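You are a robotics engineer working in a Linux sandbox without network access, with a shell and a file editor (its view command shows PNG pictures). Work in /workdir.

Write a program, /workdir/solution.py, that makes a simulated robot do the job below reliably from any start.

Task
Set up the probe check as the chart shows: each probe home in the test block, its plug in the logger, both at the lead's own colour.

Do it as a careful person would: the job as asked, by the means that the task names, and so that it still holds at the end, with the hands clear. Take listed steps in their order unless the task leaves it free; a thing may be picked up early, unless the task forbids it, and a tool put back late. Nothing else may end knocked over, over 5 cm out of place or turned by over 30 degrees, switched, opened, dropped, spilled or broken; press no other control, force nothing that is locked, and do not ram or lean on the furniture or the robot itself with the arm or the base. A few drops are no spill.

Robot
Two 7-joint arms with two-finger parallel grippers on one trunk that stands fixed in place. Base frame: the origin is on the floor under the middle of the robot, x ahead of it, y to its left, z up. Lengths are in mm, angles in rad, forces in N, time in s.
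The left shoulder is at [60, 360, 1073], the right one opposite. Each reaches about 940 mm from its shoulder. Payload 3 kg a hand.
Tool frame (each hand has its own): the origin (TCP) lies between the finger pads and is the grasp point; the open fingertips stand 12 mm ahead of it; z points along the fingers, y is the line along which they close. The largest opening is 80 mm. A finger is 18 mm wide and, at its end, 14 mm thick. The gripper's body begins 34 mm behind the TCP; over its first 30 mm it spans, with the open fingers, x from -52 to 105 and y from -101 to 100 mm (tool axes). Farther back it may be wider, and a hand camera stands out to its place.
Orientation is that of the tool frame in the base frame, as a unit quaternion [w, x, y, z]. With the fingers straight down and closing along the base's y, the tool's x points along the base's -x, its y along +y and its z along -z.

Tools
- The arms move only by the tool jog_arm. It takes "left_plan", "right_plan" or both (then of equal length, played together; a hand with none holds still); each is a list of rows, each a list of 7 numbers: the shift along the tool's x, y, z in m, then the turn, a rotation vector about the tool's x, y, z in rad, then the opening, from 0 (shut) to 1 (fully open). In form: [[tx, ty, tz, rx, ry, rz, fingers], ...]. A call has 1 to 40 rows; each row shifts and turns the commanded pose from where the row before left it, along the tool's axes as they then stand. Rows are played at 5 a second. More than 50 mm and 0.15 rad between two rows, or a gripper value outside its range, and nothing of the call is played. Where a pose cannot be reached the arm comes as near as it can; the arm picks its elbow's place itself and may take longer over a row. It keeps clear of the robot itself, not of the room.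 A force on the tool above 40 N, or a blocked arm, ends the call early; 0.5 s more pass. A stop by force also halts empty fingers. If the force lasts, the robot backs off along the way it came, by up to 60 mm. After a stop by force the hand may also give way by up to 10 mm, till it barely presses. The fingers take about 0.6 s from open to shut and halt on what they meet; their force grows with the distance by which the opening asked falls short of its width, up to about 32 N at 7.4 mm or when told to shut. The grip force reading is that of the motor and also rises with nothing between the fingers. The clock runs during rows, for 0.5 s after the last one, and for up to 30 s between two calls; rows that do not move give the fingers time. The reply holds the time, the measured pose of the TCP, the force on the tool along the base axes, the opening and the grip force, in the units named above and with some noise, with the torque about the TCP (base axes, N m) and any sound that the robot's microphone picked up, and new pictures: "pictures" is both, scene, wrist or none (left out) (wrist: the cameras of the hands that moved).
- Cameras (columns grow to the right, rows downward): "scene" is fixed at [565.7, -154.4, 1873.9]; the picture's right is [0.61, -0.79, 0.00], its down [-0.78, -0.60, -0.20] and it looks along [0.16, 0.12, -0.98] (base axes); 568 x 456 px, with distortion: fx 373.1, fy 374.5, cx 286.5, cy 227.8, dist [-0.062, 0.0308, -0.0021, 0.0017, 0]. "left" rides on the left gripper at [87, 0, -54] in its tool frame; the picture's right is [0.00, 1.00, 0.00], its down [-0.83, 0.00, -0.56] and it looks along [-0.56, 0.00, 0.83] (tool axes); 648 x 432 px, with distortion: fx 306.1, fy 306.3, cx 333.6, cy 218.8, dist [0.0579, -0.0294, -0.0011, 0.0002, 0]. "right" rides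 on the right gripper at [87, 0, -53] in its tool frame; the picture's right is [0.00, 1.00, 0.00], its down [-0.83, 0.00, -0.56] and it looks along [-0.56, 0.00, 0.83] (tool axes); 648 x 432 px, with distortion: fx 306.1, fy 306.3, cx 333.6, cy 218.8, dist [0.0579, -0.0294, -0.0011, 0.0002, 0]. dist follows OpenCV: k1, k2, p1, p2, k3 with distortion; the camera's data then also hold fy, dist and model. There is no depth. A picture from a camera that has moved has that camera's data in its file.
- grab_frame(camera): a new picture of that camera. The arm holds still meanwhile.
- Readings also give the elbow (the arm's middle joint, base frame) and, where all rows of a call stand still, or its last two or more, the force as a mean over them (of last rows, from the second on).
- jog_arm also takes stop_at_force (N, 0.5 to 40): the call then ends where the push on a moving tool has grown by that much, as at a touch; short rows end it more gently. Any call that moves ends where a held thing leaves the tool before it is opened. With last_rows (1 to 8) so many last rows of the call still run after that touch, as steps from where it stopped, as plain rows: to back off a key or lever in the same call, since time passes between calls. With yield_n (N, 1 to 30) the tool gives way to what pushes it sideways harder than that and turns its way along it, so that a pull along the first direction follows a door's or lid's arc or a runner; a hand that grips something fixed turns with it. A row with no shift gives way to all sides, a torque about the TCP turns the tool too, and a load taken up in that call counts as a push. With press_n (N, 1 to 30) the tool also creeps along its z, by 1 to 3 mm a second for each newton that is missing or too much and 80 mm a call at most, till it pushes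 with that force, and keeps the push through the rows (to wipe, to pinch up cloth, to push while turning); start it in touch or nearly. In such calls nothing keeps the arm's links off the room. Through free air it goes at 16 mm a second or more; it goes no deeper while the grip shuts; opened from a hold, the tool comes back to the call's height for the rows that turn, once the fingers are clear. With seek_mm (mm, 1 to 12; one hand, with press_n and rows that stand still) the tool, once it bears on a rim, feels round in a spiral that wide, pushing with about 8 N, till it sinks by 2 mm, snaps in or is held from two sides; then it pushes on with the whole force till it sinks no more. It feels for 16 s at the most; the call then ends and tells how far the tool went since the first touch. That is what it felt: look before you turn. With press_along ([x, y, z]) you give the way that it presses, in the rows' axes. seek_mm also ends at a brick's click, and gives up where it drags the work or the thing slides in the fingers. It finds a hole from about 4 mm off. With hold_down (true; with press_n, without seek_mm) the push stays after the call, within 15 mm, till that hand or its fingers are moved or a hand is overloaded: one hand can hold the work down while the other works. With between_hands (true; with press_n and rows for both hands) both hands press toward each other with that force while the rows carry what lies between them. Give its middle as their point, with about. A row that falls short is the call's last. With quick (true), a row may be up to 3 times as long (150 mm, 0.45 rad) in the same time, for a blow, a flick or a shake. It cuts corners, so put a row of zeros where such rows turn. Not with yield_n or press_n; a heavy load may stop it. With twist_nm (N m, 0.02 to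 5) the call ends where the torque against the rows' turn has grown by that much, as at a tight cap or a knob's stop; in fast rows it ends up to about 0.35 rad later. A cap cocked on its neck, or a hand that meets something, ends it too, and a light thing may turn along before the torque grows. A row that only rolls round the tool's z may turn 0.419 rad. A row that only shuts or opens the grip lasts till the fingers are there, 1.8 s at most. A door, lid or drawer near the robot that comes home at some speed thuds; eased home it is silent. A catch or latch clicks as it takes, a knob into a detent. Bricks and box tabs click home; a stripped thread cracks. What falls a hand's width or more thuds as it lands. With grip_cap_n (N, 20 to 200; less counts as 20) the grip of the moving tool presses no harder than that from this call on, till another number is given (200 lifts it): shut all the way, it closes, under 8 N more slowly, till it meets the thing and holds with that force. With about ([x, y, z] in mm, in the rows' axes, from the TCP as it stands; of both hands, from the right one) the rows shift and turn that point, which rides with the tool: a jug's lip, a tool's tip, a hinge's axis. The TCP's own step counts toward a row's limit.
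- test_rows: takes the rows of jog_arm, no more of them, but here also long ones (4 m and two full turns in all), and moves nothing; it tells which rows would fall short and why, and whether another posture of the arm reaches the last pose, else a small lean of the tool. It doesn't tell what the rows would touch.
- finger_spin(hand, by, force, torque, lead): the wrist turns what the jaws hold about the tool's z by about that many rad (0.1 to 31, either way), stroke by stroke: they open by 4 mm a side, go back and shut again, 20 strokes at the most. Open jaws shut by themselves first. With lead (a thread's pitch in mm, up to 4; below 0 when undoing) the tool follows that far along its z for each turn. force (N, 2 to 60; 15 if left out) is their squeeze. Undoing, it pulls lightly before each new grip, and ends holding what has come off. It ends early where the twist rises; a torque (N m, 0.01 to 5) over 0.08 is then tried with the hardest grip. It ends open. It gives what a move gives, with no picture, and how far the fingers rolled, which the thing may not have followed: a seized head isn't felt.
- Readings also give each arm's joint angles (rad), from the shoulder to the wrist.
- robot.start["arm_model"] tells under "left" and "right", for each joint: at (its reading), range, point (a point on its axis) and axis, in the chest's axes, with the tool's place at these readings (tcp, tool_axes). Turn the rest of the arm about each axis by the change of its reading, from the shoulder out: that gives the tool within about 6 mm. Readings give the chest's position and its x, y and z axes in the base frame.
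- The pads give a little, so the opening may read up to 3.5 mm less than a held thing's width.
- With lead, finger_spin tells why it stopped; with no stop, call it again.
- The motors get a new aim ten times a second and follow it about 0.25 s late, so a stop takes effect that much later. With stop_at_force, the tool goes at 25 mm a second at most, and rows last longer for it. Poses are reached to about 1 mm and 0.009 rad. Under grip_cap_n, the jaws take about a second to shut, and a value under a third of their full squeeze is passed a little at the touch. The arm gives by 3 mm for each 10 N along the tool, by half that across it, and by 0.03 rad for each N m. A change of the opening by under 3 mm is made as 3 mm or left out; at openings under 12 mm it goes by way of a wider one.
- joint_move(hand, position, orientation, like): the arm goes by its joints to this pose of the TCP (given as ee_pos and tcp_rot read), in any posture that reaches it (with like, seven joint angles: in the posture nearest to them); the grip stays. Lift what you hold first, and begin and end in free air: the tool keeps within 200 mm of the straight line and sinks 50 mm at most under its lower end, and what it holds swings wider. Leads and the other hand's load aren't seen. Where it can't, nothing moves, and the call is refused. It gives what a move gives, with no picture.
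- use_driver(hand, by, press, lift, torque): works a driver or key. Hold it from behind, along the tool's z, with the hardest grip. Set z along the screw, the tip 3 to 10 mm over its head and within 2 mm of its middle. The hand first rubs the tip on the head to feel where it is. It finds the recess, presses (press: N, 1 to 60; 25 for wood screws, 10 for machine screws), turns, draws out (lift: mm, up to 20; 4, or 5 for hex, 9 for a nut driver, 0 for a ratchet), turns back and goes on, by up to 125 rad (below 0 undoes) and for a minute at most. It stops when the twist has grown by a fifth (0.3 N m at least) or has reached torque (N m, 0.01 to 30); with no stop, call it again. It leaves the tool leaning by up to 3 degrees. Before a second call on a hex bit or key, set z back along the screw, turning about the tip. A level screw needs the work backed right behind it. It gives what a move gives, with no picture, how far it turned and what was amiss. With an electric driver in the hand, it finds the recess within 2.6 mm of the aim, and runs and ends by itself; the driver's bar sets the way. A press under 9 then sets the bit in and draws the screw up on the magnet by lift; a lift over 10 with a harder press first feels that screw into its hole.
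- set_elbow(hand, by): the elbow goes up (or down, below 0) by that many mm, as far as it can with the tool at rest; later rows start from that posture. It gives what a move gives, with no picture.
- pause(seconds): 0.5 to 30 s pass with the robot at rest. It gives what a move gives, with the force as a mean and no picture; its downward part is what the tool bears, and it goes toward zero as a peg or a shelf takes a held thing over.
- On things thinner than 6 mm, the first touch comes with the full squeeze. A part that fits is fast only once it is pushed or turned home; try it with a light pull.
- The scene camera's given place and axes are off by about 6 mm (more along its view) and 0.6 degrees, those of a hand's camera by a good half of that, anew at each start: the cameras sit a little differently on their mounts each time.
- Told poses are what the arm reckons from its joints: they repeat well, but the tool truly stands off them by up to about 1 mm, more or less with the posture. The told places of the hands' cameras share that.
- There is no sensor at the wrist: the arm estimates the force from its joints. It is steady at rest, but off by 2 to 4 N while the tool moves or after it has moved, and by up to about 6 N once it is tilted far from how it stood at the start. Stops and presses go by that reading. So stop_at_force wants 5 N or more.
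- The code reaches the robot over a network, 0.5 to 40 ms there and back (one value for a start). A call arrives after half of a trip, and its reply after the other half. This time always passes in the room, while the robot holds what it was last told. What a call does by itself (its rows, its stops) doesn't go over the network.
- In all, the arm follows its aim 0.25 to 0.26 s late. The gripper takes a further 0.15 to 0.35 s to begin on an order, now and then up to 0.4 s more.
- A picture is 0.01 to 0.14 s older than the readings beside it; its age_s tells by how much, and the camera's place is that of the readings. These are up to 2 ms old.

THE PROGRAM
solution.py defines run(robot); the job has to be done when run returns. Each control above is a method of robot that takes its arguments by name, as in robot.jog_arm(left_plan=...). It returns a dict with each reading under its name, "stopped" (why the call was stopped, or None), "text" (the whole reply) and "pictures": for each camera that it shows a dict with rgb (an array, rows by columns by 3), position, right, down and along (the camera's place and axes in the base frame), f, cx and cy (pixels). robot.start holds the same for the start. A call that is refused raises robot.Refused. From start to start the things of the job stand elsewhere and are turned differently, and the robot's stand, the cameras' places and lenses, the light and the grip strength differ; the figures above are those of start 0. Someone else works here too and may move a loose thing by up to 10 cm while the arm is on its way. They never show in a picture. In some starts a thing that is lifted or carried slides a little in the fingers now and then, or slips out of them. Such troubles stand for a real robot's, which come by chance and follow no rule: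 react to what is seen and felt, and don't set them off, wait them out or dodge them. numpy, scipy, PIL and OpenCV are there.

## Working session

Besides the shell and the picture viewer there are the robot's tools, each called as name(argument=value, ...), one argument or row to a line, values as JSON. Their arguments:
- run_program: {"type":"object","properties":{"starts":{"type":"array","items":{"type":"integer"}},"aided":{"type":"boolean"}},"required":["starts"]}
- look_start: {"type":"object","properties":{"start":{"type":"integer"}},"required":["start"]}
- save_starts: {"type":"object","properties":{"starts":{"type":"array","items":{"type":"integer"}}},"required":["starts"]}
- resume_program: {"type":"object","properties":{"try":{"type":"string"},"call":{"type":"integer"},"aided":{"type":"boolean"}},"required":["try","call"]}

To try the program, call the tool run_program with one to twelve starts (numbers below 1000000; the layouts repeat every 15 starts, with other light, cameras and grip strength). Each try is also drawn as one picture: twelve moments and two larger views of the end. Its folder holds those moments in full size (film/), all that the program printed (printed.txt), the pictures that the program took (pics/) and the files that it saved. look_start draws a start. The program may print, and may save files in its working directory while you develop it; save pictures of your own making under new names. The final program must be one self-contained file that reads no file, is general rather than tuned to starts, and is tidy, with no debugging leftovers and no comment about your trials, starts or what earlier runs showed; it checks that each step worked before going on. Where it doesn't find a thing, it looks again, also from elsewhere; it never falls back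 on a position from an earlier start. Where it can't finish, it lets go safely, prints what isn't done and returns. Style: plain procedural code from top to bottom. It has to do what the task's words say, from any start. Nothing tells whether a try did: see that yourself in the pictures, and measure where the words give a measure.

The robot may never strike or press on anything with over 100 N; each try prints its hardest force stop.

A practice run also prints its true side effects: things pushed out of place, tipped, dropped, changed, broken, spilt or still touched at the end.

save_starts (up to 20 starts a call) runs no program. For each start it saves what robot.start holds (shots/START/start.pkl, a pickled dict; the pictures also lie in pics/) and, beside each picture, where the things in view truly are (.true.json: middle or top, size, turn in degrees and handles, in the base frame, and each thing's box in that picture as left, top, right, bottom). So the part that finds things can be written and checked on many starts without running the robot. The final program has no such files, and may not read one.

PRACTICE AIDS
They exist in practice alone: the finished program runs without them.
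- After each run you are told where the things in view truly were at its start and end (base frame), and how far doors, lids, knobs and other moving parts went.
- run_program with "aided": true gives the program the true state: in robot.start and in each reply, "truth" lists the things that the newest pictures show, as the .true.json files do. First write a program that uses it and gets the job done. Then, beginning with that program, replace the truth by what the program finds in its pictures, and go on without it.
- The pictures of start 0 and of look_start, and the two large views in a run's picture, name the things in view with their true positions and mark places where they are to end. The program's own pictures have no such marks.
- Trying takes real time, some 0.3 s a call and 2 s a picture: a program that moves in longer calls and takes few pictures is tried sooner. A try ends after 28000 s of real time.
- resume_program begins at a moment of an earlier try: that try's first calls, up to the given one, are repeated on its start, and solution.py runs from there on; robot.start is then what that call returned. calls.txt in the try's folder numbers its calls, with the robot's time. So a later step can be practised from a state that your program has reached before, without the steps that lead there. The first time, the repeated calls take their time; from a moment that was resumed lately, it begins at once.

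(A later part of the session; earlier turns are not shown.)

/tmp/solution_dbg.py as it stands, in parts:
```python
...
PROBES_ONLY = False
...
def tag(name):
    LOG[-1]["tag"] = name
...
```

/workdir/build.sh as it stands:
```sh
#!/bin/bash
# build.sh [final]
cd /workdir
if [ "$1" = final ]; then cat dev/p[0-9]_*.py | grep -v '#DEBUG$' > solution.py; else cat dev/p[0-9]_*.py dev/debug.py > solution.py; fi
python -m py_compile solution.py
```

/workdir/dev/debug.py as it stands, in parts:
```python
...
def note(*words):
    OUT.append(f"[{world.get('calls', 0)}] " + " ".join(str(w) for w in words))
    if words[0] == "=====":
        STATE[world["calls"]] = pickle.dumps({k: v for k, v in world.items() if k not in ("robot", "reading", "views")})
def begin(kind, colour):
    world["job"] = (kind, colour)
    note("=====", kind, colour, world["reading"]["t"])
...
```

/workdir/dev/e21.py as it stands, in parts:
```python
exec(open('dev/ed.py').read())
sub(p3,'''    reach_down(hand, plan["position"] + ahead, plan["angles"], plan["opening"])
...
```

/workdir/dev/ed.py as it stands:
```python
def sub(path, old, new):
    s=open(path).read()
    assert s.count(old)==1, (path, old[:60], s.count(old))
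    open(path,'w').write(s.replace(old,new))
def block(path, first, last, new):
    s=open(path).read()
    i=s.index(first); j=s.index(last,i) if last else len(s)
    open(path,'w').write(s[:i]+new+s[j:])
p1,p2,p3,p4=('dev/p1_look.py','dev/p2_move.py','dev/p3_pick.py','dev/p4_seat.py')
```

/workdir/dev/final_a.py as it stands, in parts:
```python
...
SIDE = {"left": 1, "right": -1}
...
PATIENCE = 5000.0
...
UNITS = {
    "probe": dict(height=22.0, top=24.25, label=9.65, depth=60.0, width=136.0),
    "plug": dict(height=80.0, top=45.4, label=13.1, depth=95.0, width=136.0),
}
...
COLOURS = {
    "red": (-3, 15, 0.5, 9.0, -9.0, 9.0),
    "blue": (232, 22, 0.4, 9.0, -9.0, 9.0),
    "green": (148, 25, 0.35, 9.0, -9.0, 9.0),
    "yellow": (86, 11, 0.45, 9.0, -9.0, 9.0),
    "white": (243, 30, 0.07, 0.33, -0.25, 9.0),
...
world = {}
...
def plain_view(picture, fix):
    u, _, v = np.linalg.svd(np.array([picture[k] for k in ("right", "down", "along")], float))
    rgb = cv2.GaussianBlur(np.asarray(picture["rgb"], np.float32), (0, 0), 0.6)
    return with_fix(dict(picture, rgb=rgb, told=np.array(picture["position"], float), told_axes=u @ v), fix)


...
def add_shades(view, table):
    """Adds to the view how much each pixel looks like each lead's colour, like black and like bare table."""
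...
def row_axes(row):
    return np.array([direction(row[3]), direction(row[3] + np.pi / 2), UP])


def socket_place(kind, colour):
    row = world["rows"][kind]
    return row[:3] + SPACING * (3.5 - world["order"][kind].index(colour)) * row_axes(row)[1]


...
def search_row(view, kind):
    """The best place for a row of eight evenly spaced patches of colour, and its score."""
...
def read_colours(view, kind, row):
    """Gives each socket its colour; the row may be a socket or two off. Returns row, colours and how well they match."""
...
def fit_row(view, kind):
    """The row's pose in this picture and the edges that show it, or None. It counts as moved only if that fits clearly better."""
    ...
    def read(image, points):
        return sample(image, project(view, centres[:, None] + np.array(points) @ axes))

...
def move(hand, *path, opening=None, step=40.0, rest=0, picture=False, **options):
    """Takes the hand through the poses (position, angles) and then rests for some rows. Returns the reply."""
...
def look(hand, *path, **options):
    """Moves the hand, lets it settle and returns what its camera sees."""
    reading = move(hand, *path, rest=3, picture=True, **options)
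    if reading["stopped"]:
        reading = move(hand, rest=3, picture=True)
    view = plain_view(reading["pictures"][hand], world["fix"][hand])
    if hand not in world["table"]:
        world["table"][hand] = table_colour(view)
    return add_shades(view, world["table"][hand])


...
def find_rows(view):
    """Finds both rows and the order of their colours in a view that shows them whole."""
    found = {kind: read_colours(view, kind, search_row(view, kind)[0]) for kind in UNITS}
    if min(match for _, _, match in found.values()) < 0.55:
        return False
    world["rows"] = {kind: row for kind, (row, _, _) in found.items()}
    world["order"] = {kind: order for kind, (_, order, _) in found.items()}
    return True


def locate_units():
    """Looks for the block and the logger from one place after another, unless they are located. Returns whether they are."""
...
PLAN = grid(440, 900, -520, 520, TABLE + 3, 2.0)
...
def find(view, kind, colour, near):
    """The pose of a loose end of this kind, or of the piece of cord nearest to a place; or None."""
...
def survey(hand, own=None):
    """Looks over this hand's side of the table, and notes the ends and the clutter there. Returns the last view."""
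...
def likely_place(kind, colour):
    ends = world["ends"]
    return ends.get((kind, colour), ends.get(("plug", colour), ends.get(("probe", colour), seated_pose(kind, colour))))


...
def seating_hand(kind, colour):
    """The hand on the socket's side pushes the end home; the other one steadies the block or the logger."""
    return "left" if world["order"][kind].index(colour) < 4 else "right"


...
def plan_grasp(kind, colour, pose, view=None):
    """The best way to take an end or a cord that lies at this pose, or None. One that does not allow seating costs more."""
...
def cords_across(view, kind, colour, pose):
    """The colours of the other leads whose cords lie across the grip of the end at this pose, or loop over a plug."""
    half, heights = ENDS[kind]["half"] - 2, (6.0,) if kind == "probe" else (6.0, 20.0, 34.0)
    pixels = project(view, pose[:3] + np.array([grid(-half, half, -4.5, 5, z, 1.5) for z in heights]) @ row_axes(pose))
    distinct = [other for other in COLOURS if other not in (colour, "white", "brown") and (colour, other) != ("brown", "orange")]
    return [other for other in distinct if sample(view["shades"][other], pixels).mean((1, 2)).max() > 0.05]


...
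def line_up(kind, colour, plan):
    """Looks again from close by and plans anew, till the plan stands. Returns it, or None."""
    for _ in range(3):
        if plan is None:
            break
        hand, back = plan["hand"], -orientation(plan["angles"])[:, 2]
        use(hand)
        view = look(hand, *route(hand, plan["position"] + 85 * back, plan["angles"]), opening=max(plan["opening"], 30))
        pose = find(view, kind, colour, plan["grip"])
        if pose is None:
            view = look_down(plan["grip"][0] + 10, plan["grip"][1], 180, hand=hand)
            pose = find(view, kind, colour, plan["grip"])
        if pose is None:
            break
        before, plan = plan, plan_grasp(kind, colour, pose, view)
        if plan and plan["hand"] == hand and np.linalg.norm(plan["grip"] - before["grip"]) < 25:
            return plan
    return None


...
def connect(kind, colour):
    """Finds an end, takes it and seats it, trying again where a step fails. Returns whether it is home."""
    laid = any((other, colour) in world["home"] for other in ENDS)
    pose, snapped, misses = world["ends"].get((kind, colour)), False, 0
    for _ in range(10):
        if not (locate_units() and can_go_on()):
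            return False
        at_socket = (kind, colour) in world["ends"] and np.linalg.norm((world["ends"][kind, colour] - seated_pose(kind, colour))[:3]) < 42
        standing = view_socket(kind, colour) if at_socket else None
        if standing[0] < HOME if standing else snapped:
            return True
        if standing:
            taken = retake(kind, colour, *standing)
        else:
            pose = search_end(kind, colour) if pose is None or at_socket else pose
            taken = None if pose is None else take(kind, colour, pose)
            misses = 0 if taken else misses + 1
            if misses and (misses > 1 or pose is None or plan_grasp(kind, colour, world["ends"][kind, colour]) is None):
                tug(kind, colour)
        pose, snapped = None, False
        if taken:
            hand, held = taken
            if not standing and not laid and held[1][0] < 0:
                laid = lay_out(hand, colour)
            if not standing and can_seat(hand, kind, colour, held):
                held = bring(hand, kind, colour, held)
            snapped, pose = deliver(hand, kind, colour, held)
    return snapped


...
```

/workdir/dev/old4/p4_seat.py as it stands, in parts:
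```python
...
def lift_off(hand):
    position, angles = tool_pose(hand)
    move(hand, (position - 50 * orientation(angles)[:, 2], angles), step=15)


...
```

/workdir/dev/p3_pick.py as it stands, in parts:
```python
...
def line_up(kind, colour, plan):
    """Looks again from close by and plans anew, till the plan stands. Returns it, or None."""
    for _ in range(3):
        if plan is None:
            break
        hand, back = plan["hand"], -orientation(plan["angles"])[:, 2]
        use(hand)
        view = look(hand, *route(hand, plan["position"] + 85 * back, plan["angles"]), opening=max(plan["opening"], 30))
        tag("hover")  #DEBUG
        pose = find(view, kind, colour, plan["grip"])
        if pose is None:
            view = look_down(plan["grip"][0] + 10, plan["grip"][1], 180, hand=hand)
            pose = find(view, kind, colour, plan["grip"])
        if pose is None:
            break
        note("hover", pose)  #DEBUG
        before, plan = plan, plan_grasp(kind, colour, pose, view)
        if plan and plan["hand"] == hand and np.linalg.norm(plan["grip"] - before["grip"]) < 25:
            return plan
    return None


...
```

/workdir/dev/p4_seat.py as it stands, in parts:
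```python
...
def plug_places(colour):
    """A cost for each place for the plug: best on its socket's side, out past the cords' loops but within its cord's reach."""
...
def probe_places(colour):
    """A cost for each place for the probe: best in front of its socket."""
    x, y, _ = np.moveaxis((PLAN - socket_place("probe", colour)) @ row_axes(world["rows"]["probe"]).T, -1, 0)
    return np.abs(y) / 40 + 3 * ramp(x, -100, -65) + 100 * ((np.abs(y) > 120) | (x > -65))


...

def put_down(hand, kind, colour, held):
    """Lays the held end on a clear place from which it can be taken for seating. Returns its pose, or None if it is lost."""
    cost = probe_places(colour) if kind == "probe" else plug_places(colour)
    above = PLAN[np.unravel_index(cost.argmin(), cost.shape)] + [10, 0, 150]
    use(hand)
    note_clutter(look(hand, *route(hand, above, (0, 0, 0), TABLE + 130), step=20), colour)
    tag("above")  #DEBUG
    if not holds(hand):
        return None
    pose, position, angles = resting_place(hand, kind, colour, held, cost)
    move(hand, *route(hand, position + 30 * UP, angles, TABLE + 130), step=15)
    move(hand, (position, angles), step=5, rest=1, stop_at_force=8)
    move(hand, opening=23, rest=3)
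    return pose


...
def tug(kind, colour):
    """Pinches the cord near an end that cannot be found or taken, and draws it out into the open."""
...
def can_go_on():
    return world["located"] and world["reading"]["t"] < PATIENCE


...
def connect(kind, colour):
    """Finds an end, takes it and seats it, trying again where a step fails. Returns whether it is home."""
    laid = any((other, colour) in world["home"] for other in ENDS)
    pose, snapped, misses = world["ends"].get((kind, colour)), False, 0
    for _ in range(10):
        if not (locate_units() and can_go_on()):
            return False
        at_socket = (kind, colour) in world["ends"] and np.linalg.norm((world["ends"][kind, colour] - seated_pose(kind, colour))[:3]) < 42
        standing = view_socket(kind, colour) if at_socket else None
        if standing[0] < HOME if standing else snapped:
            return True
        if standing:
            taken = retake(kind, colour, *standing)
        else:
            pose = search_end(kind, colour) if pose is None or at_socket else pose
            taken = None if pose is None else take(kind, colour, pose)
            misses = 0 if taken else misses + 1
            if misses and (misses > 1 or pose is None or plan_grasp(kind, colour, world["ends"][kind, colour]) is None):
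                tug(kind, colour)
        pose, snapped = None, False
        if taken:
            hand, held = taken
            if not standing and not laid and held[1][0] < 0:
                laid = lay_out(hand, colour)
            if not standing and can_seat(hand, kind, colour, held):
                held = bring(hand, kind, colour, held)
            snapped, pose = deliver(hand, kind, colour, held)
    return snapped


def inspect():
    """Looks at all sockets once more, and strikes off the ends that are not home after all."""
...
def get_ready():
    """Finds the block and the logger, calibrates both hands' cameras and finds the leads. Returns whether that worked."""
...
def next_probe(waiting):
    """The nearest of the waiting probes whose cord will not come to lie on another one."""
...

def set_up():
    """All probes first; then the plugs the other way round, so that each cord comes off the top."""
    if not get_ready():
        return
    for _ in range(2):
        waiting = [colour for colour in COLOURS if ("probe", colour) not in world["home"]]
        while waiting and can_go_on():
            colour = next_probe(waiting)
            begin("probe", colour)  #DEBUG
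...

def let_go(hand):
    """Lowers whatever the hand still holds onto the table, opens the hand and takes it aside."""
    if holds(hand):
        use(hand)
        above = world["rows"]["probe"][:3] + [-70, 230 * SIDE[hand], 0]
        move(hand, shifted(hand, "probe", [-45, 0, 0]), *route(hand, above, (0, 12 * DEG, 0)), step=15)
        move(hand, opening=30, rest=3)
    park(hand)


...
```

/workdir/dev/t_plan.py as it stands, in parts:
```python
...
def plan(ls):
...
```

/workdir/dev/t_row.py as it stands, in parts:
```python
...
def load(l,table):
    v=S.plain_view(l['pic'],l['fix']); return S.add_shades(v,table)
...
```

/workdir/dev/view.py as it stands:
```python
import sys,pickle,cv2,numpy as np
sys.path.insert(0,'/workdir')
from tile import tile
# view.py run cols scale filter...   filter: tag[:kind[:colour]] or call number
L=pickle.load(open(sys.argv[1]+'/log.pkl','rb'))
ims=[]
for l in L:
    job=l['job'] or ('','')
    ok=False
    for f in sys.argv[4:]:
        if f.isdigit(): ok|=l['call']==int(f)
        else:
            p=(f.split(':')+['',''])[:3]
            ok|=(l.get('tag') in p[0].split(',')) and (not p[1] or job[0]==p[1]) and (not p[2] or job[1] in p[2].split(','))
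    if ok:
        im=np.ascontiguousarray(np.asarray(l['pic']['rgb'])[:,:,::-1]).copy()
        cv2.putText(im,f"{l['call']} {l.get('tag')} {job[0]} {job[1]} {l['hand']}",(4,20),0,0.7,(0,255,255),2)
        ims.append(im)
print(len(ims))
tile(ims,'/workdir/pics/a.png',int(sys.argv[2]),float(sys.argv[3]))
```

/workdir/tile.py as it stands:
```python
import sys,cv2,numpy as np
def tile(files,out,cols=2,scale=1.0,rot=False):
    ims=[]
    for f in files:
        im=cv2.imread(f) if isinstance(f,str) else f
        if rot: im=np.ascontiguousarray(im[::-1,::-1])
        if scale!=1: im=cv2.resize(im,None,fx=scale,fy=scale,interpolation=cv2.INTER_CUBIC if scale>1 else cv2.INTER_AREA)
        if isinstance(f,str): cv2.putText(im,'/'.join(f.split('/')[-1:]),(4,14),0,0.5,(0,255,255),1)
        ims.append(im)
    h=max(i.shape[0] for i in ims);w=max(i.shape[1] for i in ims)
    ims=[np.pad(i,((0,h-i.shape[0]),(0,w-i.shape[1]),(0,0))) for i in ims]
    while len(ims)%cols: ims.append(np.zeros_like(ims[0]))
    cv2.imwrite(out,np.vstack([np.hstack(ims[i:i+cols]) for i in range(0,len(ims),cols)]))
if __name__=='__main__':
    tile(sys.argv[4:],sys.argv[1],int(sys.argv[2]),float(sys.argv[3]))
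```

```bash
cd /workdir; python - <<'E'
import pickle,glob,os
L=pickle.load(open('runs/026_start76/log.pkl','rb'))
fs=[os.path.basename(f) for f in sorted(glob.glob('runs/026_start76/pics/*.png')) if not os.path.basename(f).startswith('000')]
print(len(L),len(fs))
print([(l['call'],f[:3]) for l,f in zip(L,fs)][::8])
E
grep -c . runs/026_start76/calls.txt; grep -v jog_arm runs/030_start102/calls.txt; sed -n 520,560p runs/030_start102/calls.txt | tr '\n' ';'
```

```text
162 162
[(2, '002'), (10, '013'), (19, '027'), (40, '056'), (77, '101'), (118, '148'), (157, '192'), (195, '233'), (232, '273'), (268, '311'), (302, '348'), (340, '388'), (379, '429'), (395, '446'), (422, '474'), (449, '502'), (485, '539'), (512, '567'), (545, '602'), (576, '634'), (600, '658')]
602
93 261.4 s joint_move
190 547.1 s joint_move
272 751.0 s joint_move
327 898.4 s joint_move
378 1031.0 s joint_move
832 2075.7 s joint_move
520 1340.5 s jog_arm;521 1345.9 s jog_arm;522 1349.3 s jog_arm;523 1350.6 s jog_arm;524 1352.3 s jog_arm;525 1355.5 s jog_arm;526 1357.2 s jog_arm;527 1359.1 s jog_arm;528 1360.4 s jog_arm;529 1364.7 s jog_arm;530 1366.2 s jog_arm;531 1371.5 s jog_arm;532 1375.1 s jog_arm;533 1376.4 s jog_arm;534 1378.1 s jog_arm;535 1379.4 s jog_arm;536 1381.2 s jog_arm;537 1383.2 s jog_arm;538 1387.1 s jog_arm;539 1394.7 s jog_arm;540 1395.6 s jog_arm;541 1397.1 s jog_arm;542 1398.4 s jog_arm;543 1402.1 s jog_arm;544 1403.2 s jog_arm;545 1406.6 s jog_arm;546 1407.5 s jog_arm;547 1408.6 s jog_arm;548 1410.1 s jog_arm;549 1411.1 s jog_arm;550 1412.6 s jog_arm;551 1413.9 s jog_arm;552 1418.1 s jog_arm;553 1426.7 s jog_arm;554 1427.5 s jog_arm;555 1428.5 s jog_arm;556 1430.2 s jog_arm;557 1431.7 s jog_arm;558 1433.0 s jog_arm;559 1440.9 s jog_arm;560 1442.6 s jog_arm;
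```

```bash
cd /workdir; python - <<'E'
exec(open('dev/ed.py').read())
sub(p4,'''def put_down(hand, kind, colour, held):
    """Lays the held end on a clear place from which it can be taken for seating. Returns its pose, or None if it is lost."""
    cost = probe_places(colour) if kind == "probe" else plug_places(colour)
''','''def in_loop(place, colour):
    """Whether a place on the table lies under the loop that this lead's cord makes when both its ends are home."""
    _, out, up = row_axes(world["rows"]["probe"]) @ (place[:3] - socket_place("probe", colour))
    return -60 < SIDE[seating_hand("probe", colour)] * out < 118 and up < -6


def put_down(hand, kind, colour, held):
    """Lays the held end where it can be taken for seating. Returns its pose, or None if it is lost."""
    cost, origin = probe_places(colour) if kind == "probe" else plug_places(colour), likely_place(kind, colour)
    # A loop may hang on the fingers, and would drag the units along on a longer way.
    if any(in_loop(origin, other) for end, other in world["home"] if end == "plug"):
        cost = np.linalg.norm(PLAN - origin[:3], axis=2) / 2
''')
block(p4,'def set_up():','def let_go(hand):','''def connect_probes():
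    waiting = [colour for colour in COLOURS if ("probe", colour) not in world["home"]]
    while waiting and can_go_on():
        colour = next_probe(waiting)
        begin("probe", colour)  #DEBUG
        view = survey(seating_hand("probe", colour), colour)
        on_top = [other for other in cords_across(view, "probe", colour, likely_place("probe", colour)) if other in waiting]
        if on_top:
            colour = on_top[0]
            note("! rather", colour); world["job"] = ("probe", colour)  #DEBUG
            survey(seating_hand("probe", colour), colour)
        waiting.remove(colour)
        if connect("probe", colour):
            world["home"].append(("probe", colour))


def connect_plugs(hand):
    """Connects the plugs on this hand's side from the top of the pile down, but first any that a loop would come to cover."""
    waiting = [colour for kind, colour in reversed(world["home"]) if kind == "probe" and ("plug", colour) not in world["home"]]
    waiting = [colour for colour in waiting if seating_hand("plug", colour) == hand]
    while waiting and can_go_on():
        begin("plug", waiting[0])  #DEBUG
        view = survey(hand, waiting[0])
        colour = min(waiting, key=lambda own: any(in_loop(likely_place("plug", other), own) for other in waiting if other != own))
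        across = cords_across(view, "plug", colour, likely_place("plug", colour))
        note("! places", [(c[:3], int(abs(likely_place("plug", c)[1] - world["rows"]["probe"][1]))) for c in waiting], colour, across)  #DEBUG
        colour = next(other for other in waiting if other == colour or other in across)
        world["job"] = ("plug", colour)  #DEBUG
        waiting.remove(colour)
        if connect("plug", colour):
            world["home"].append(("plug", colour))


def set_up():
    """All probes first and then the plugs; a second round sees to what the first has left undone."""
    if not get_ready():
        return
    for _ in range(2):
        connect_probes()
        begin("survey", "")  #DEBUG
        if PROBES_ONLY: return  #DEBUG
        for hand in SIDE:
            connect_plugs(hand)
        begin("check", "")  #DEBUG
        inspect()
        if len(world["home"]) == 2 * len(COLOURS) or not can_go_on():
            return


''')
sub(p2,'''    reading = move(hand, *path, rest=3, picture=True, **options)
    if reading["stopped"]:
        reading = move(hand, rest=3, picture=True)
    view = plain_view(reading["pictures"][hand], world["fix"][hand])
''','''    reading = move(hand, *path, rest=3, picture=True, **options)
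    stopped = reading["stopped"]
    if stopped:
        reading = move(hand, rest=3, picture=True)
    view = dict(plain_view(reading["pictures"][hand], world["fix"][hand]), stopped=stopped)
''')
sub(p3,'''    """Looks again from close by and plans anew, till the plan stands. Returns it, or None."""
''','''    """Looks again from close by and plans anew, till the plan stands. Returns it, or None; a bump puts the units in doubt."""
''')
sub(p3,'''        tag("hover")  #DEBUG
        pose = find(view, kind, colour, plan["grip"])
''','''        tag("hover")  #DEBUG
        if view["stopped"]:
            note("! bump")  #DEBUG
            world["located"] = False
            lift_off(hand)
            break
        pose = find(view, kind, colour, plan["grip"])
''')
sub(p4,'''            if misses and (misses > 1 or pose is None or plan_grasp(kind, colour, world["ends"][kind, colour]) is None):
                tug(kind, colour)
''','''            stuck = misses > 1 or pose is None or not taken and plan_grasp(kind, colour, world["ends"][kind, colour]) is None
            if stuck and world["located"]:
                tug(kind, colour)
''')
E
grep -n "located" dev/p4_seat.py; grep -c "hover" runs/026*/notes.txt; grep -h -B1 "hover \[" runs/02[4-9]*/notes.txt | grep -c "limit at\|blocked"
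```

```text
259:    world["located"] = view["row_seen"] or see_row(hand, kind, shifted(hand, kind, [-10, 0, 50]), step=20)["row_seen"]
264:    return world["located"] and holds(hand) and hand == seating_hand(kind, colour) and seating_roll(kind, colour, held) is not None
377:        world["located"] = view["row_seen"]
406:    return world["located"] and world["reading"]["t"] < PATIENCE
442:            if stuck and world["located"]:
467:                    if world["located"] and (not standing or standing[0] >= HOME):
559:                 fix={hand: np.zeros(6) for hand in SIDE}, table={}, located=False, holder=None, home=[], ends={},
567:    if not world["located"]:
runs/026_start76/notes.txt:22
runs/026_start77/notes.txt:23
runs/026_start78/notes.txt:20
runs/026_start79/notes.txt:22
runs/026_start80/notes.txt:22
runs/026_start81/notes.txt:22
runs/026_start83/notes.txt:21
runs/026_start84/notes.txt:23
runs/026_start86/notes.txt:20
runs/026_start87/notes.txt:22
runs/026_start89/notes.txt:23
runs/026_start90/notes.txt:48
0
```

```bash
cd /workdir; python - <<'E'
exec(open('dev/ed.py').read())
sub(p4,'''            stuck = misses > 1 or pose is None or not taken and plan_grasp(kind, colour, world["ends"][kind, colour]) is None
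            if stuck and world["located"]:
''','''            if misses and can_go_on() and (misses > 1 or pose is None or not plan_grasp(kind, colour, world["ends"][kind, colour])):
''')
sub(p4,'''    return world["located"] and world["reading"]["t"] < PATIENCE
''','''    return world["reading"]["t"] < PATIENCE and locate_units()
''')
sub(p4,'''        if not (locate_units() and can_go_on()):
''','''        if not can_go_on():
''')
E
./build.sh; python - <<'E'
import pickle,numpy as np,glob
src=''.join(open(f'/workdir/dev/{n}.py').read() for n in('p1_look','p2_move','p3_pick','p4_seat'))
exec('\n'.join(l for l in src.split('\n') if not l.endswith('#DEBUG')))
# does the global search for the rows still work with everything plugged in?
for run in sorted(glob.glob('/workdir/runs/026_*')):
    L=pickle.load(open(run+'/log.pkl','rb'))
    out=[]
    for l in [l for l in L if l.get('tag')=='after'][1::2]:
        v=add_shades(plain_view(l['pic'],l['fix']),l['table'])
        world.clear()
        f={kind: read_colours(v, kind, search_row(v, kind)[0]) for kind in UNITS}
        out.append([(k,(f[k][0]-l['rows'][k]).round(0)[:2].tolist(),round(float(f[k][2]),2),f[k][1]==l['order'][k]) for k in f])
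    print(run[-7:],out)
E
grep -h "\] rows" runs/02[4-9]*/notes.txt | grep -v "^\[[0-9]\]" | cut -c1-220
```

```text
start76 [[('probe', [-2.0, 1.0], 0.67, True), ('plug', [-1.0, -0.0], 0.94, True)], [('probe', [-0.0, -0.0], 0.86, True), ('plug', [1.0, 1.0], 0.89, True)]]
start77 [[('probe', [0.0, -1.0], 0.65, True), ('plug', [-2.0, 1.0], 0.9, True)], [('probe', [-1.0, 1.0], 0.68, True), ('plug', [1.0, 1.0], 0.86, True)]]
start78 [[('probe', [-2.0, 1.0], 0.48, True), ('plug', [2.0, -0.0], 0.83, True)], [('probe', [2.0, -1.0], 0.56, True), ('plug', [-2.0, 2.0], 0.99, True)]]
start79 [[('probe', [-0.0, 1.0], 0.81, True), ('plug', [-1.0, -1.0], 0.91, True)], [('probe', [-2.0, -0.0], 0.65, True), ('plug', [-1.0, -0.0], 0.91, True)]]
start80 [[('probe', [-1.0, -0.0], 0.76, True), ('plug', [1.0, -0.0], 0.9, True)], [('probe', [-2.0, 0.0], 0.66, True), ('plug', [-1.0, -0.0], 0.96, True)]]
start81 [[('probe', [-3.0, -0.0], 0.54, True), ('plug', [-0.0, -1.0], 0.94, True)], [('probe', [-3.0, -1.0], 0.57, True), ('plug', [-0.0, -0.0], 0.93, True)]]
start83 [[('probe', [-1.0, 1.0], 0.63, True), ('plug', [-0.0, 0.0], 0.94, True)], [('probe', [-2.0, 1.0], 0.66, True), ('plug', [2.0, 0.0], 0.94, True)]]
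start84 [[('probe', [-3.0, -0.0], 0.46, True), ('plug', [-1.0, -0.0], 0.93, True)], [('probe', [-4.0, 2.0], 0.44, True), ('plug', [-0.0, -2.0], 0.98, True)]]
start86 [[('probe', [-1.0, 1.0], 0.66, True), ('plug', [1.0, -1.0], 0.93, True)], [('probe', [0.0, -1.0], 0.65, True), ('plug', [-1.0, -1.0], 0.97, True)]]
start87 [[('probe', [-0.0, -0.0], 0.5, True), ('plug', [-1.0, 1.0], 0.95, True)], [('probe', [-0.0, -0.0], 0.6, True), ('plug', [-1.0, -2.0], 0.96, True)]]
start89 [[('probe', [-1.0, 1.0], 0.62, True), ('plug', [0.0, 0.0], 0.91, True)], [('probe', [1.0, -1.0], 0.79, True), ('plug', [-0.0, 1.0], 0.95, True)]]
start90 []
[447] rows [(array([642.  , -18.  , 762.  ,  -0.31]), 0.41, 'rbgywbop'), (array([760.  ,  10.  , 820.  ,   0.03]), 0.84, 'rbgywbpo')]
[449] rows [(array([642.  , -20.  , 762.  ,  -0.31]), 0.38, 'rbgywbop'), (array([756.  ,   8.  , 820.  ,   0.03]), 0.86, 'rbgywbpo')]
[451] rows [(array([602.  , -26.  , 762.  ,  -0.34]), 0.4, 'rbgyobwp'), (array([756.  ,  10.  , 820.  ,   0.05]), 0.9, 'rbgywbpo')]
[453] rows [(array([596.  , -10.  , 762.  ,  -0.34]), 0.53, 'rbgywbpo'), (array([758.  ,   8.  , 820.  ,   0.03]), 0.82, 'rbgywbpo')]
[455] rows [(array([824.28, -19.09, 762.  ,  -0.26]), 0.28, 'orbgywbp'), (array([756.  ,  10.  , 820.  ,   0.05]), 0.69, 'rbgywbpo')]
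[457] rows [(array([795.47,  14.88, 762.  ,   0.24]), 0.29, 'rgywbpob'), (array([757.68, -57.98, 820.  ,   0.03]), 0.49, 'gywbporb')]
[466] rows [(array([642.  , -18.  , 762.  ,  -0.31]), 0.41, 'rbgywbop'), (array([758.  ,  10.  , 820.  ,   0.03]), 0.9, 'rbgywbpo')]
[468] rows [(array([642.  , -20.  , 762.  ,  -0.31]), 0.38, 'rbgywbop'), (array([756.  ,   8.  , 820.  ,   0.03]), 0.86, 'rbgywbpo')]
[470] rows [(array([600.  , -26.  , 762.  ,  -0.34]), 0.36, 'rbgywbpo'), (array([756.  ,  10.  , 820.  ,   0.05]), 0.9, 'rbgywbpo')]
[472] rows [(array([596.  , -10.  , 762.  ,  -0.34]), 0.53, 'rbgywbpo'), (array([754.  ,   6.  , 820.  ,   0.03]), 0.79, 'rbgywbpo')]
[474] rows [(array([816.  , -50.  , 762.  ,  -0.26]), 0.3, 'rbgywbpo'), (array([756.  ,  10.  , 820.  ,   0.05]), 0.7, 'rbgywbpo')]
[476] rows [(array([788.  ,  46.  , 762.  ,   0.24]), 0.28, 'rbgywbpo'), (array([756.  ,   6.  , 820.  ,   0.03]), 0.5, 'rbgywbpo')]
[478] rows [(array([642.  , -18.  , 762.  ,  -0.31]), 0.4, 'rbgywbop'), (array([758.  ,  10.  , 820.  ,   0.03]), 0.89, 'rbgywbpo')]
[480] rows [(array([642.  , -20.  , 762.  ,  -0.31]), 0.36, 'rbgywbop'), (array([756.  ,   8.  , 820.  ,   0.03]), 0.85, 'rbgywbpo')]
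[482] rows [(array([602.  , -28.  , 762.  ,  -0.45]), 0.36, 'rbgywbpo'), (array([756.  ,  10.  , 820.  ,   0.05]), 0.91, 'rbgywbpo')]
[484] rows [(array([596.  , -10.  , 762.  ,  -0.34]), 0.53, 'rbgywbpo'), (array([758.  ,   8.  , 820.  ,   0.03]), 0.8, 'rbgywbpo')]
[486] rows [(array([816.  , -50.  , 762.  ,  -0.26]), 0.3, 'rbgywbpo'), (array([756.  ,  10.  , 820.  ,   0.05]), 0.71, 'rbgywbpo')]
[488] rows [(array([797.09,  17.32, 762.  ,   0.29]), 0.27, 'rgywbpob'), (array([756.  , -26.  , 820.  ,   0.03]), 0.46, 'rgywbpob')]
[494] rows [(array([642.  , -18.  , 762.  ,  -0.31]), 0.4, 'rbgywbop'), (array([758.  ,  10.  , 820.  ,   0.03]), 0.88, 'rbgywbpo')]
[496] rows [(array([642.  , -20.  , 762.  ,  -0.31]), 0.38, 'rbgywbop'), (array([758.  ,   8.  , 820.  ,   0.03]), 0.82, 'rbgywbpo')]
[498] rows [(array([602.  , -28.  , 762.  ,  -0.45]), 0.36, 'rbgywbpo'), (array([756.  ,  10.  , 820.  ,   0.05]), 0.91, 'rbgywbpo')]
[500] rows [(array([588.  ,  -8.  , 762.  ,  -0.42]), 0.32, 'rbgywbpo'), (array([756.  ,   8.  , 820.  ,   0.03]), 0.84, 'rbgywbpo')]
[502] rows [(array([816.  , -50.  , 762.  ,  -0.26]), 0.3, 'rbgywbpo'), (array([754.  ,  42.  , 820.  ,   0.05]), 0.73, 'orbgywbp')]
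[504] rows [(array([788.  ,  46.  , 762.  ,   0.24]), 0.3, 'rbgywbpo'), (array([756.  ,   6.  , 820.  ,   0.03]), 0.5, 'rbgywbpo')]
[406] rows [(array([590., -32., 762.,   0.]), 0.42, 'rbgywbpo'), (array([768.,  12., 820.,   0.]), 0.93, 'rbgywbpo')]
[408] rows [(array([562.49,  32.87, 762.  ,   0.39]), 0.43, 'oprbgywb'), (array([768.,  12., 820.,   0.]), 0.97, 'rbgywbpo')]
[410] rows [(array([872.  , -84.  , 762.  ,  -0.52]), 0.26, 'gyrwbpob'), (array([768.,  12., 820.,   0.]), 0.9, 'rbgywbpo')]
[412] rows [(array([600.  , -22.  , 762.  ,   0.18]), 0.5, 'bgyrwbpo'), (array([768.,  12., 820.,   0.]), 0.94, 'rbgywbpo')]
[414] rows [(array([828.  , -46.  , 762.  ,  -0.31]), 0.3, 'rbgywbpo'), (array([770.,  10., 820.,   0.]), 0.7, 'rbgywbpo')]
[416] rows [(array([816.  , -10.  , 762.  ,   0.21]), 0.28, 'gywbporb'), (array([769.68, -51.98, 820.  ,   0.03]), 0.58, 'gywbpobr')]
[426] rows [(array([588., -30., 762.,   0.]), 0.43, 'rbgywbpo'), (array([768.,  12., 820.,   0.]), 0.93, 'rbgywbpo')]
[428] rows [(array([590., -30., 762.,   0.]), 0.43, 'rbgywbpo'), (array([768.,  12., 820.,   0.]), 0.98, 'rbgywbpo')]
[430] rows [(array([870.  , -84.  , 762.  ,  -0.52]), 0.27, 'gyrwbpob'), (array([770.,  10., 820.,   0.]), 0.88, 'rbgywbpo')]
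[432] rows [(array([599.35, -22.7 , 762.  ,   0.21]), 0.49, 'bgyrwbpo'), (array([768.,  12., 820.,   0.]), 0.91, 'rbgywbpo')]
[434] rows [(array([828.  , -46.  , 762.  ,  -0.31]), 0.29, 'rbgywbpo'), (array([768.,  44., 820.,   0.]), 0.71, 'orbgywbp')]
[436] rows [(array([816.  , -10.  , 762.  ,   0.21]), 0.3, 'gywbporb'), (array([768.,  12., 820.,   0.]), 0.6, 'rbgywbpo')]
```

```bash
cd /workdir; grep -c "\] rows" runs/02[4-9]*/notes.txt | grep -v ":1$"; cat > dev/t_reloc.py <<'E'
import pickle,numpy as np,glob,sys,json,time
from PIL import Image
src=''.join(open(f'/workdir/dev/{n}.py').read() for n in('p1_look','p2_move','p3_pick','p4_seat'))
exec('\n'.join(l for l in src.split('\n') if not l.endswith('#DEBUG')))
np.set_printoptions(precision=2,suppress=True,linewidth=200)
for run in sys.argv[1:]:
    L=pickle.load(open(run+'/log.pkl','rb'))
    ls=[l for l in L if abs(l['pose'][0][2]-1000)<3 and abs(l['pose'][0][0]-560)<3 and l['rows']][:6] if 'pose' in L[0] else []
    for l in ls:
        v=add_shades(plain_view(l['pic'],l['fix']),l['table'])
        world.update(rows=dict(l['rows']),order=l['order'])
        t=time.time()
        f={k:fit_row(v,k) for k in UNITS}
        print(run[-11:],l['call'],l['pose'][0].round(),[(k,l['rows'][k],f[k] and f[k][0],f[k] and len(f[k][1][0])) for k in f],round(time.time()-t,1))
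E
python dev/t_reloc.py $(grep -c "\] rows" runs/02[4-9]*/notes.txt | grep -v ":[01]$" | cut -d/ -f1,2)
```

```text
runs/024_start62/notes.txt:25
runs/024_start68/notes.txt:13
runs/027_start90/notes.txt:0
runs/028_start90/notes.txt:0
024_start62 447 [ 559.   -0. 1000.] [('probe', array([668.12,  -8.09, 761.45,   0.02]), None, None), ('plug', array([758.37,   8.07, 818.81,   0.05]), array([759.04,   9.48, 819.19,   0.05]), 382)] 1.4
024_start62 449 [ 561.   -0. 1001.] [('probe', array([668.12,  -8.09, 761.45,   0.02]), None, None), ('plug', array([758.37,   8.07, 818.81,   0.05]), array([758.23,   8.01, 818.7 ,   0.05]), 381)] 1.1
024_start62 451 [ 560.  150. 1001.] [('probe', array([668.12,  -8.09, 761.45,   0.02]), None, None), ('plug', array([758.37,   8.07, 818.81,   0.05]), array([758.55,   8.99, 818.9 ,   0.05]), 375)] 1.2
024_start62 453 [ 561. -151. 1000.] [('probe', array([668.12,  -8.09, 761.45,   0.02]), None, None), ('plug', array([758.37,   8.07, 818.81,   0.05]), array([758.33,   8.03, 818.81,   0.05]), 374)] 1.3
024_start62 455 [560. 301. 999.] [('probe', array([668.12,  -8.09, 761.45,   0.02]), None, None), ('plug', array([758.37,   8.07, 818.81,   0.05]), array([758.16,   7.95, 818.89,   0.05]), 292)] 1.4
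024_start62 457 [ 561. -300. 1000.] [('probe', array([668.12,  -8.09, 761.45,   0.02]), None, None), ('plug', array([758.37,   8.07, 818.81,   0.05]), array([758.21,   8.49, 818.91,   0.05]), 240)] 1.6
024_start68 406 [560.   0. 998.] [('probe', array([660.07, -18.55, 765.2 ,   0.1 ]), None, None), ('plug', array([768.41,  11.63, 819.81,   0.01]), array([768.5 ,  11.39, 820.06,   0.01]), 382)] 1.1
024_start68 408 [ 561.   -0. 1001.] [('probe', array([660.07, -18.55, 765.2 ,   0.1 ]), None, None), ('plug', array([768.41,  11.63, 819.81,   0.01]), array([768.5 ,  11.65, 819.84,   0.01]), 382)] 1.0
024_start68 410 [ 559.  151. 1000.] [('probe', array([660.07, -18.55, 765.2 ,   0.1 ]), None, None), ('plug', array([768.41,  11.63, 819.81,   0.01]), array([768.67,  11.34, 820.  ,   0.01]), 376)] 1.1
024_start68 412 [ 559. -150. 1001.] [('probe', array([660.07, -18.55, 765.2 ,   0.1 ]), None, None), ('plug', array([768.41,  11.63, 819.81,   0.01]), array([768.39,  11.99, 819.93,   0.01]), 373)] 1.0
024_start68 414 [ 560.  300. 1000.] [('probe', array([660.07, -18.55, 765.2 ,   0.1 ]), None, None), ('plug', array([768.41,  11.63, 819.81,   0.01]), array([768.77,  11.24, 820.03,   0.01]), 303)] 1.1
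024_start68 416 [ 561. -300. 1001.] [('probe', array([660.07, -18.55, 765.2 ,   0.1 ]), None, None), ('plug', array([768.41,  11.63, 819.81,   0.01]), array([768.65,  11.87, 820.01,   0.01]), 251)] 1.1
```

```bash
cd /workdir; python dev/view.py runs/024_start62 2 1.0 447 453 2>&1 | tail -1; cp pics/a.png pics/b.png; python dev/view.py runs/024_start68 2 1.0 406 412 | tail -1; python tile.py pics/c.png 1 1.0 pics/b.png pics/a.png; cat > dev/t_rows.py <<'E'
import pickle,numpy as np,glob,sys,json,time
src=''.join(open(f'/workdir/dev/{n}.py').read() for n in('p1_look','p2_move','p3_pick','p4_seat'))
exec('\n'.join(l for l in src.split('\n') if not l.endswith('#DEBUG')))
np.set_printoptions(precision=2,suppress=True,linewidth=200)
for run in sys.argv[1:]:
    L=pickle.load(open(run+'/log.pkl','rb'))
    out=[]
    for l in [l for l in L if l.get('tag')=='survey' and l['job'] and l['job'][0]=='survey'][:4]+[l for l in L if l.get('tag')=='after'][:4]:
        v=add_shades(plain_view(l['pic'],l['fix']),l['table'])
        world.update(rows=dict(l['rows']),order=l['order'])
        f={k:fit_row(v,k) for k in UNITS}
        out.append(l['tag'][0]+':'+'/'.join(str(f[k] and len(f[k][1][0])) for k in f))
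    print(run[-11:],out)
E
python dev/t_rows.py runs/026_*
```

```text
2
2
026_start76 ['s:214/160', 's:67/199', 's:209/200', 's:60/218', 'a:285/149', 'a:120/325', 'a:267/152', 'a:186/335']
026_start77 ['s:196/149', 's:60/214', 's:189/133', 's:66/164', 'a:246/133', 'a:90/308', 'a:279/160', 'a:127/320']
026_start78 ['s:180/133', 's:60/221', 's:183/128', 's:None/168', 'a:278/141', 'a:83/309', 'a:259/147', 'a:99/336']
026_start79 ['s:178/211', 's:62/220', 's:191/164', 's:77/155', 'a:251/153', 'a:149/310', 'a:297/172', 'a:205/314']
026_start80 ['s:193/133', 's:64/210', 's:205/164', 's:66/172', 'a:261/142', 'a:104/310', 'a:274/208', 'a:150/332']
026_start81 ['s:232/145', 's:110/220', 's:198/124', 's:65/186', 'a:270/138', 'a:155/328', 'a:281/149', 'a:142/331']
026_start83 ['s:232/153', 's:69/247', 's:206/152', 's:97/163', 'a:281/130', 'a:99/327', 'a:266/147', 'a:154/330']
026_start84 ['s:203/170', 's:64/203', 's:165/129', 's:None/198', 'a:283/139', 'a:94/312', 'a:295/141', 'a:93/335']
026_start86 ['s:211/126', 's:64/203', 's:176/122', 's:50/185', 'a:236/140', 'a:99/309', 'a:280/139', 'a:99/333']
026_start87 ['s:191/162', 's:64/218', 's:183/155', 's:59/205', 'a:287/133', 'a:93/319', 'a:280/142', 'a:86/326']
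026_start89 ['s:235/179', 's:90/248', 's:226/174', 's:87/194', 'a:279/134', 'a:146/318', 'a:288/186', 'a:180/334']
026_start90 ['s:184/221', 's:64/240', 's:184/148', 's:50/183']
```

View /workdir/pics/c.png

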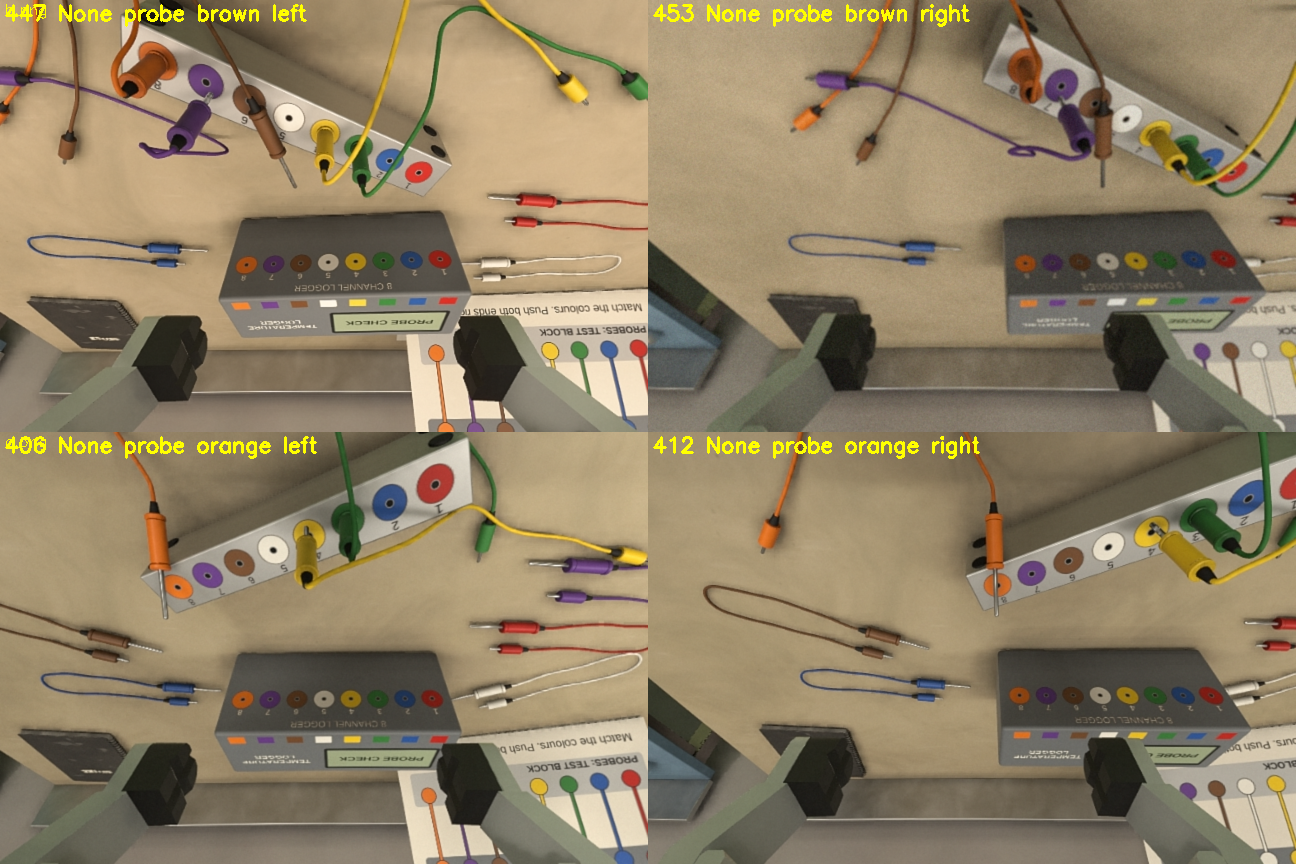

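```bash
cd /workdir; python - <<'E'
exec(open('dev/ed.py').read())
sub(p2,'''    """Finds both rows and the order of their colours in a view that shows them whole."""
    found = {kind: read_colours(view, kind, search_row(view, kind)[0]) for kind in UNITS}
''','''    """Finds both rows and the order of their colours in a view that shows them whole: near their last places, or anywhere."""
    found = {}
    for kind in UNITS:
        fit = kind in world["rows"] and fit_row(view, kind)
        found[kind] = (fit[0], world["order"][kind], 1.0) if fit else read_colours(view, kind, search_row(view, kind)[0])
''')
sub(p4,'''table={}, located=False, holder=None, home=[], ends={},''','''table={}, rows={}, located=False, holder=None, home=[], ends={},''')
E
./build.sh
```

```text
(no output)
```

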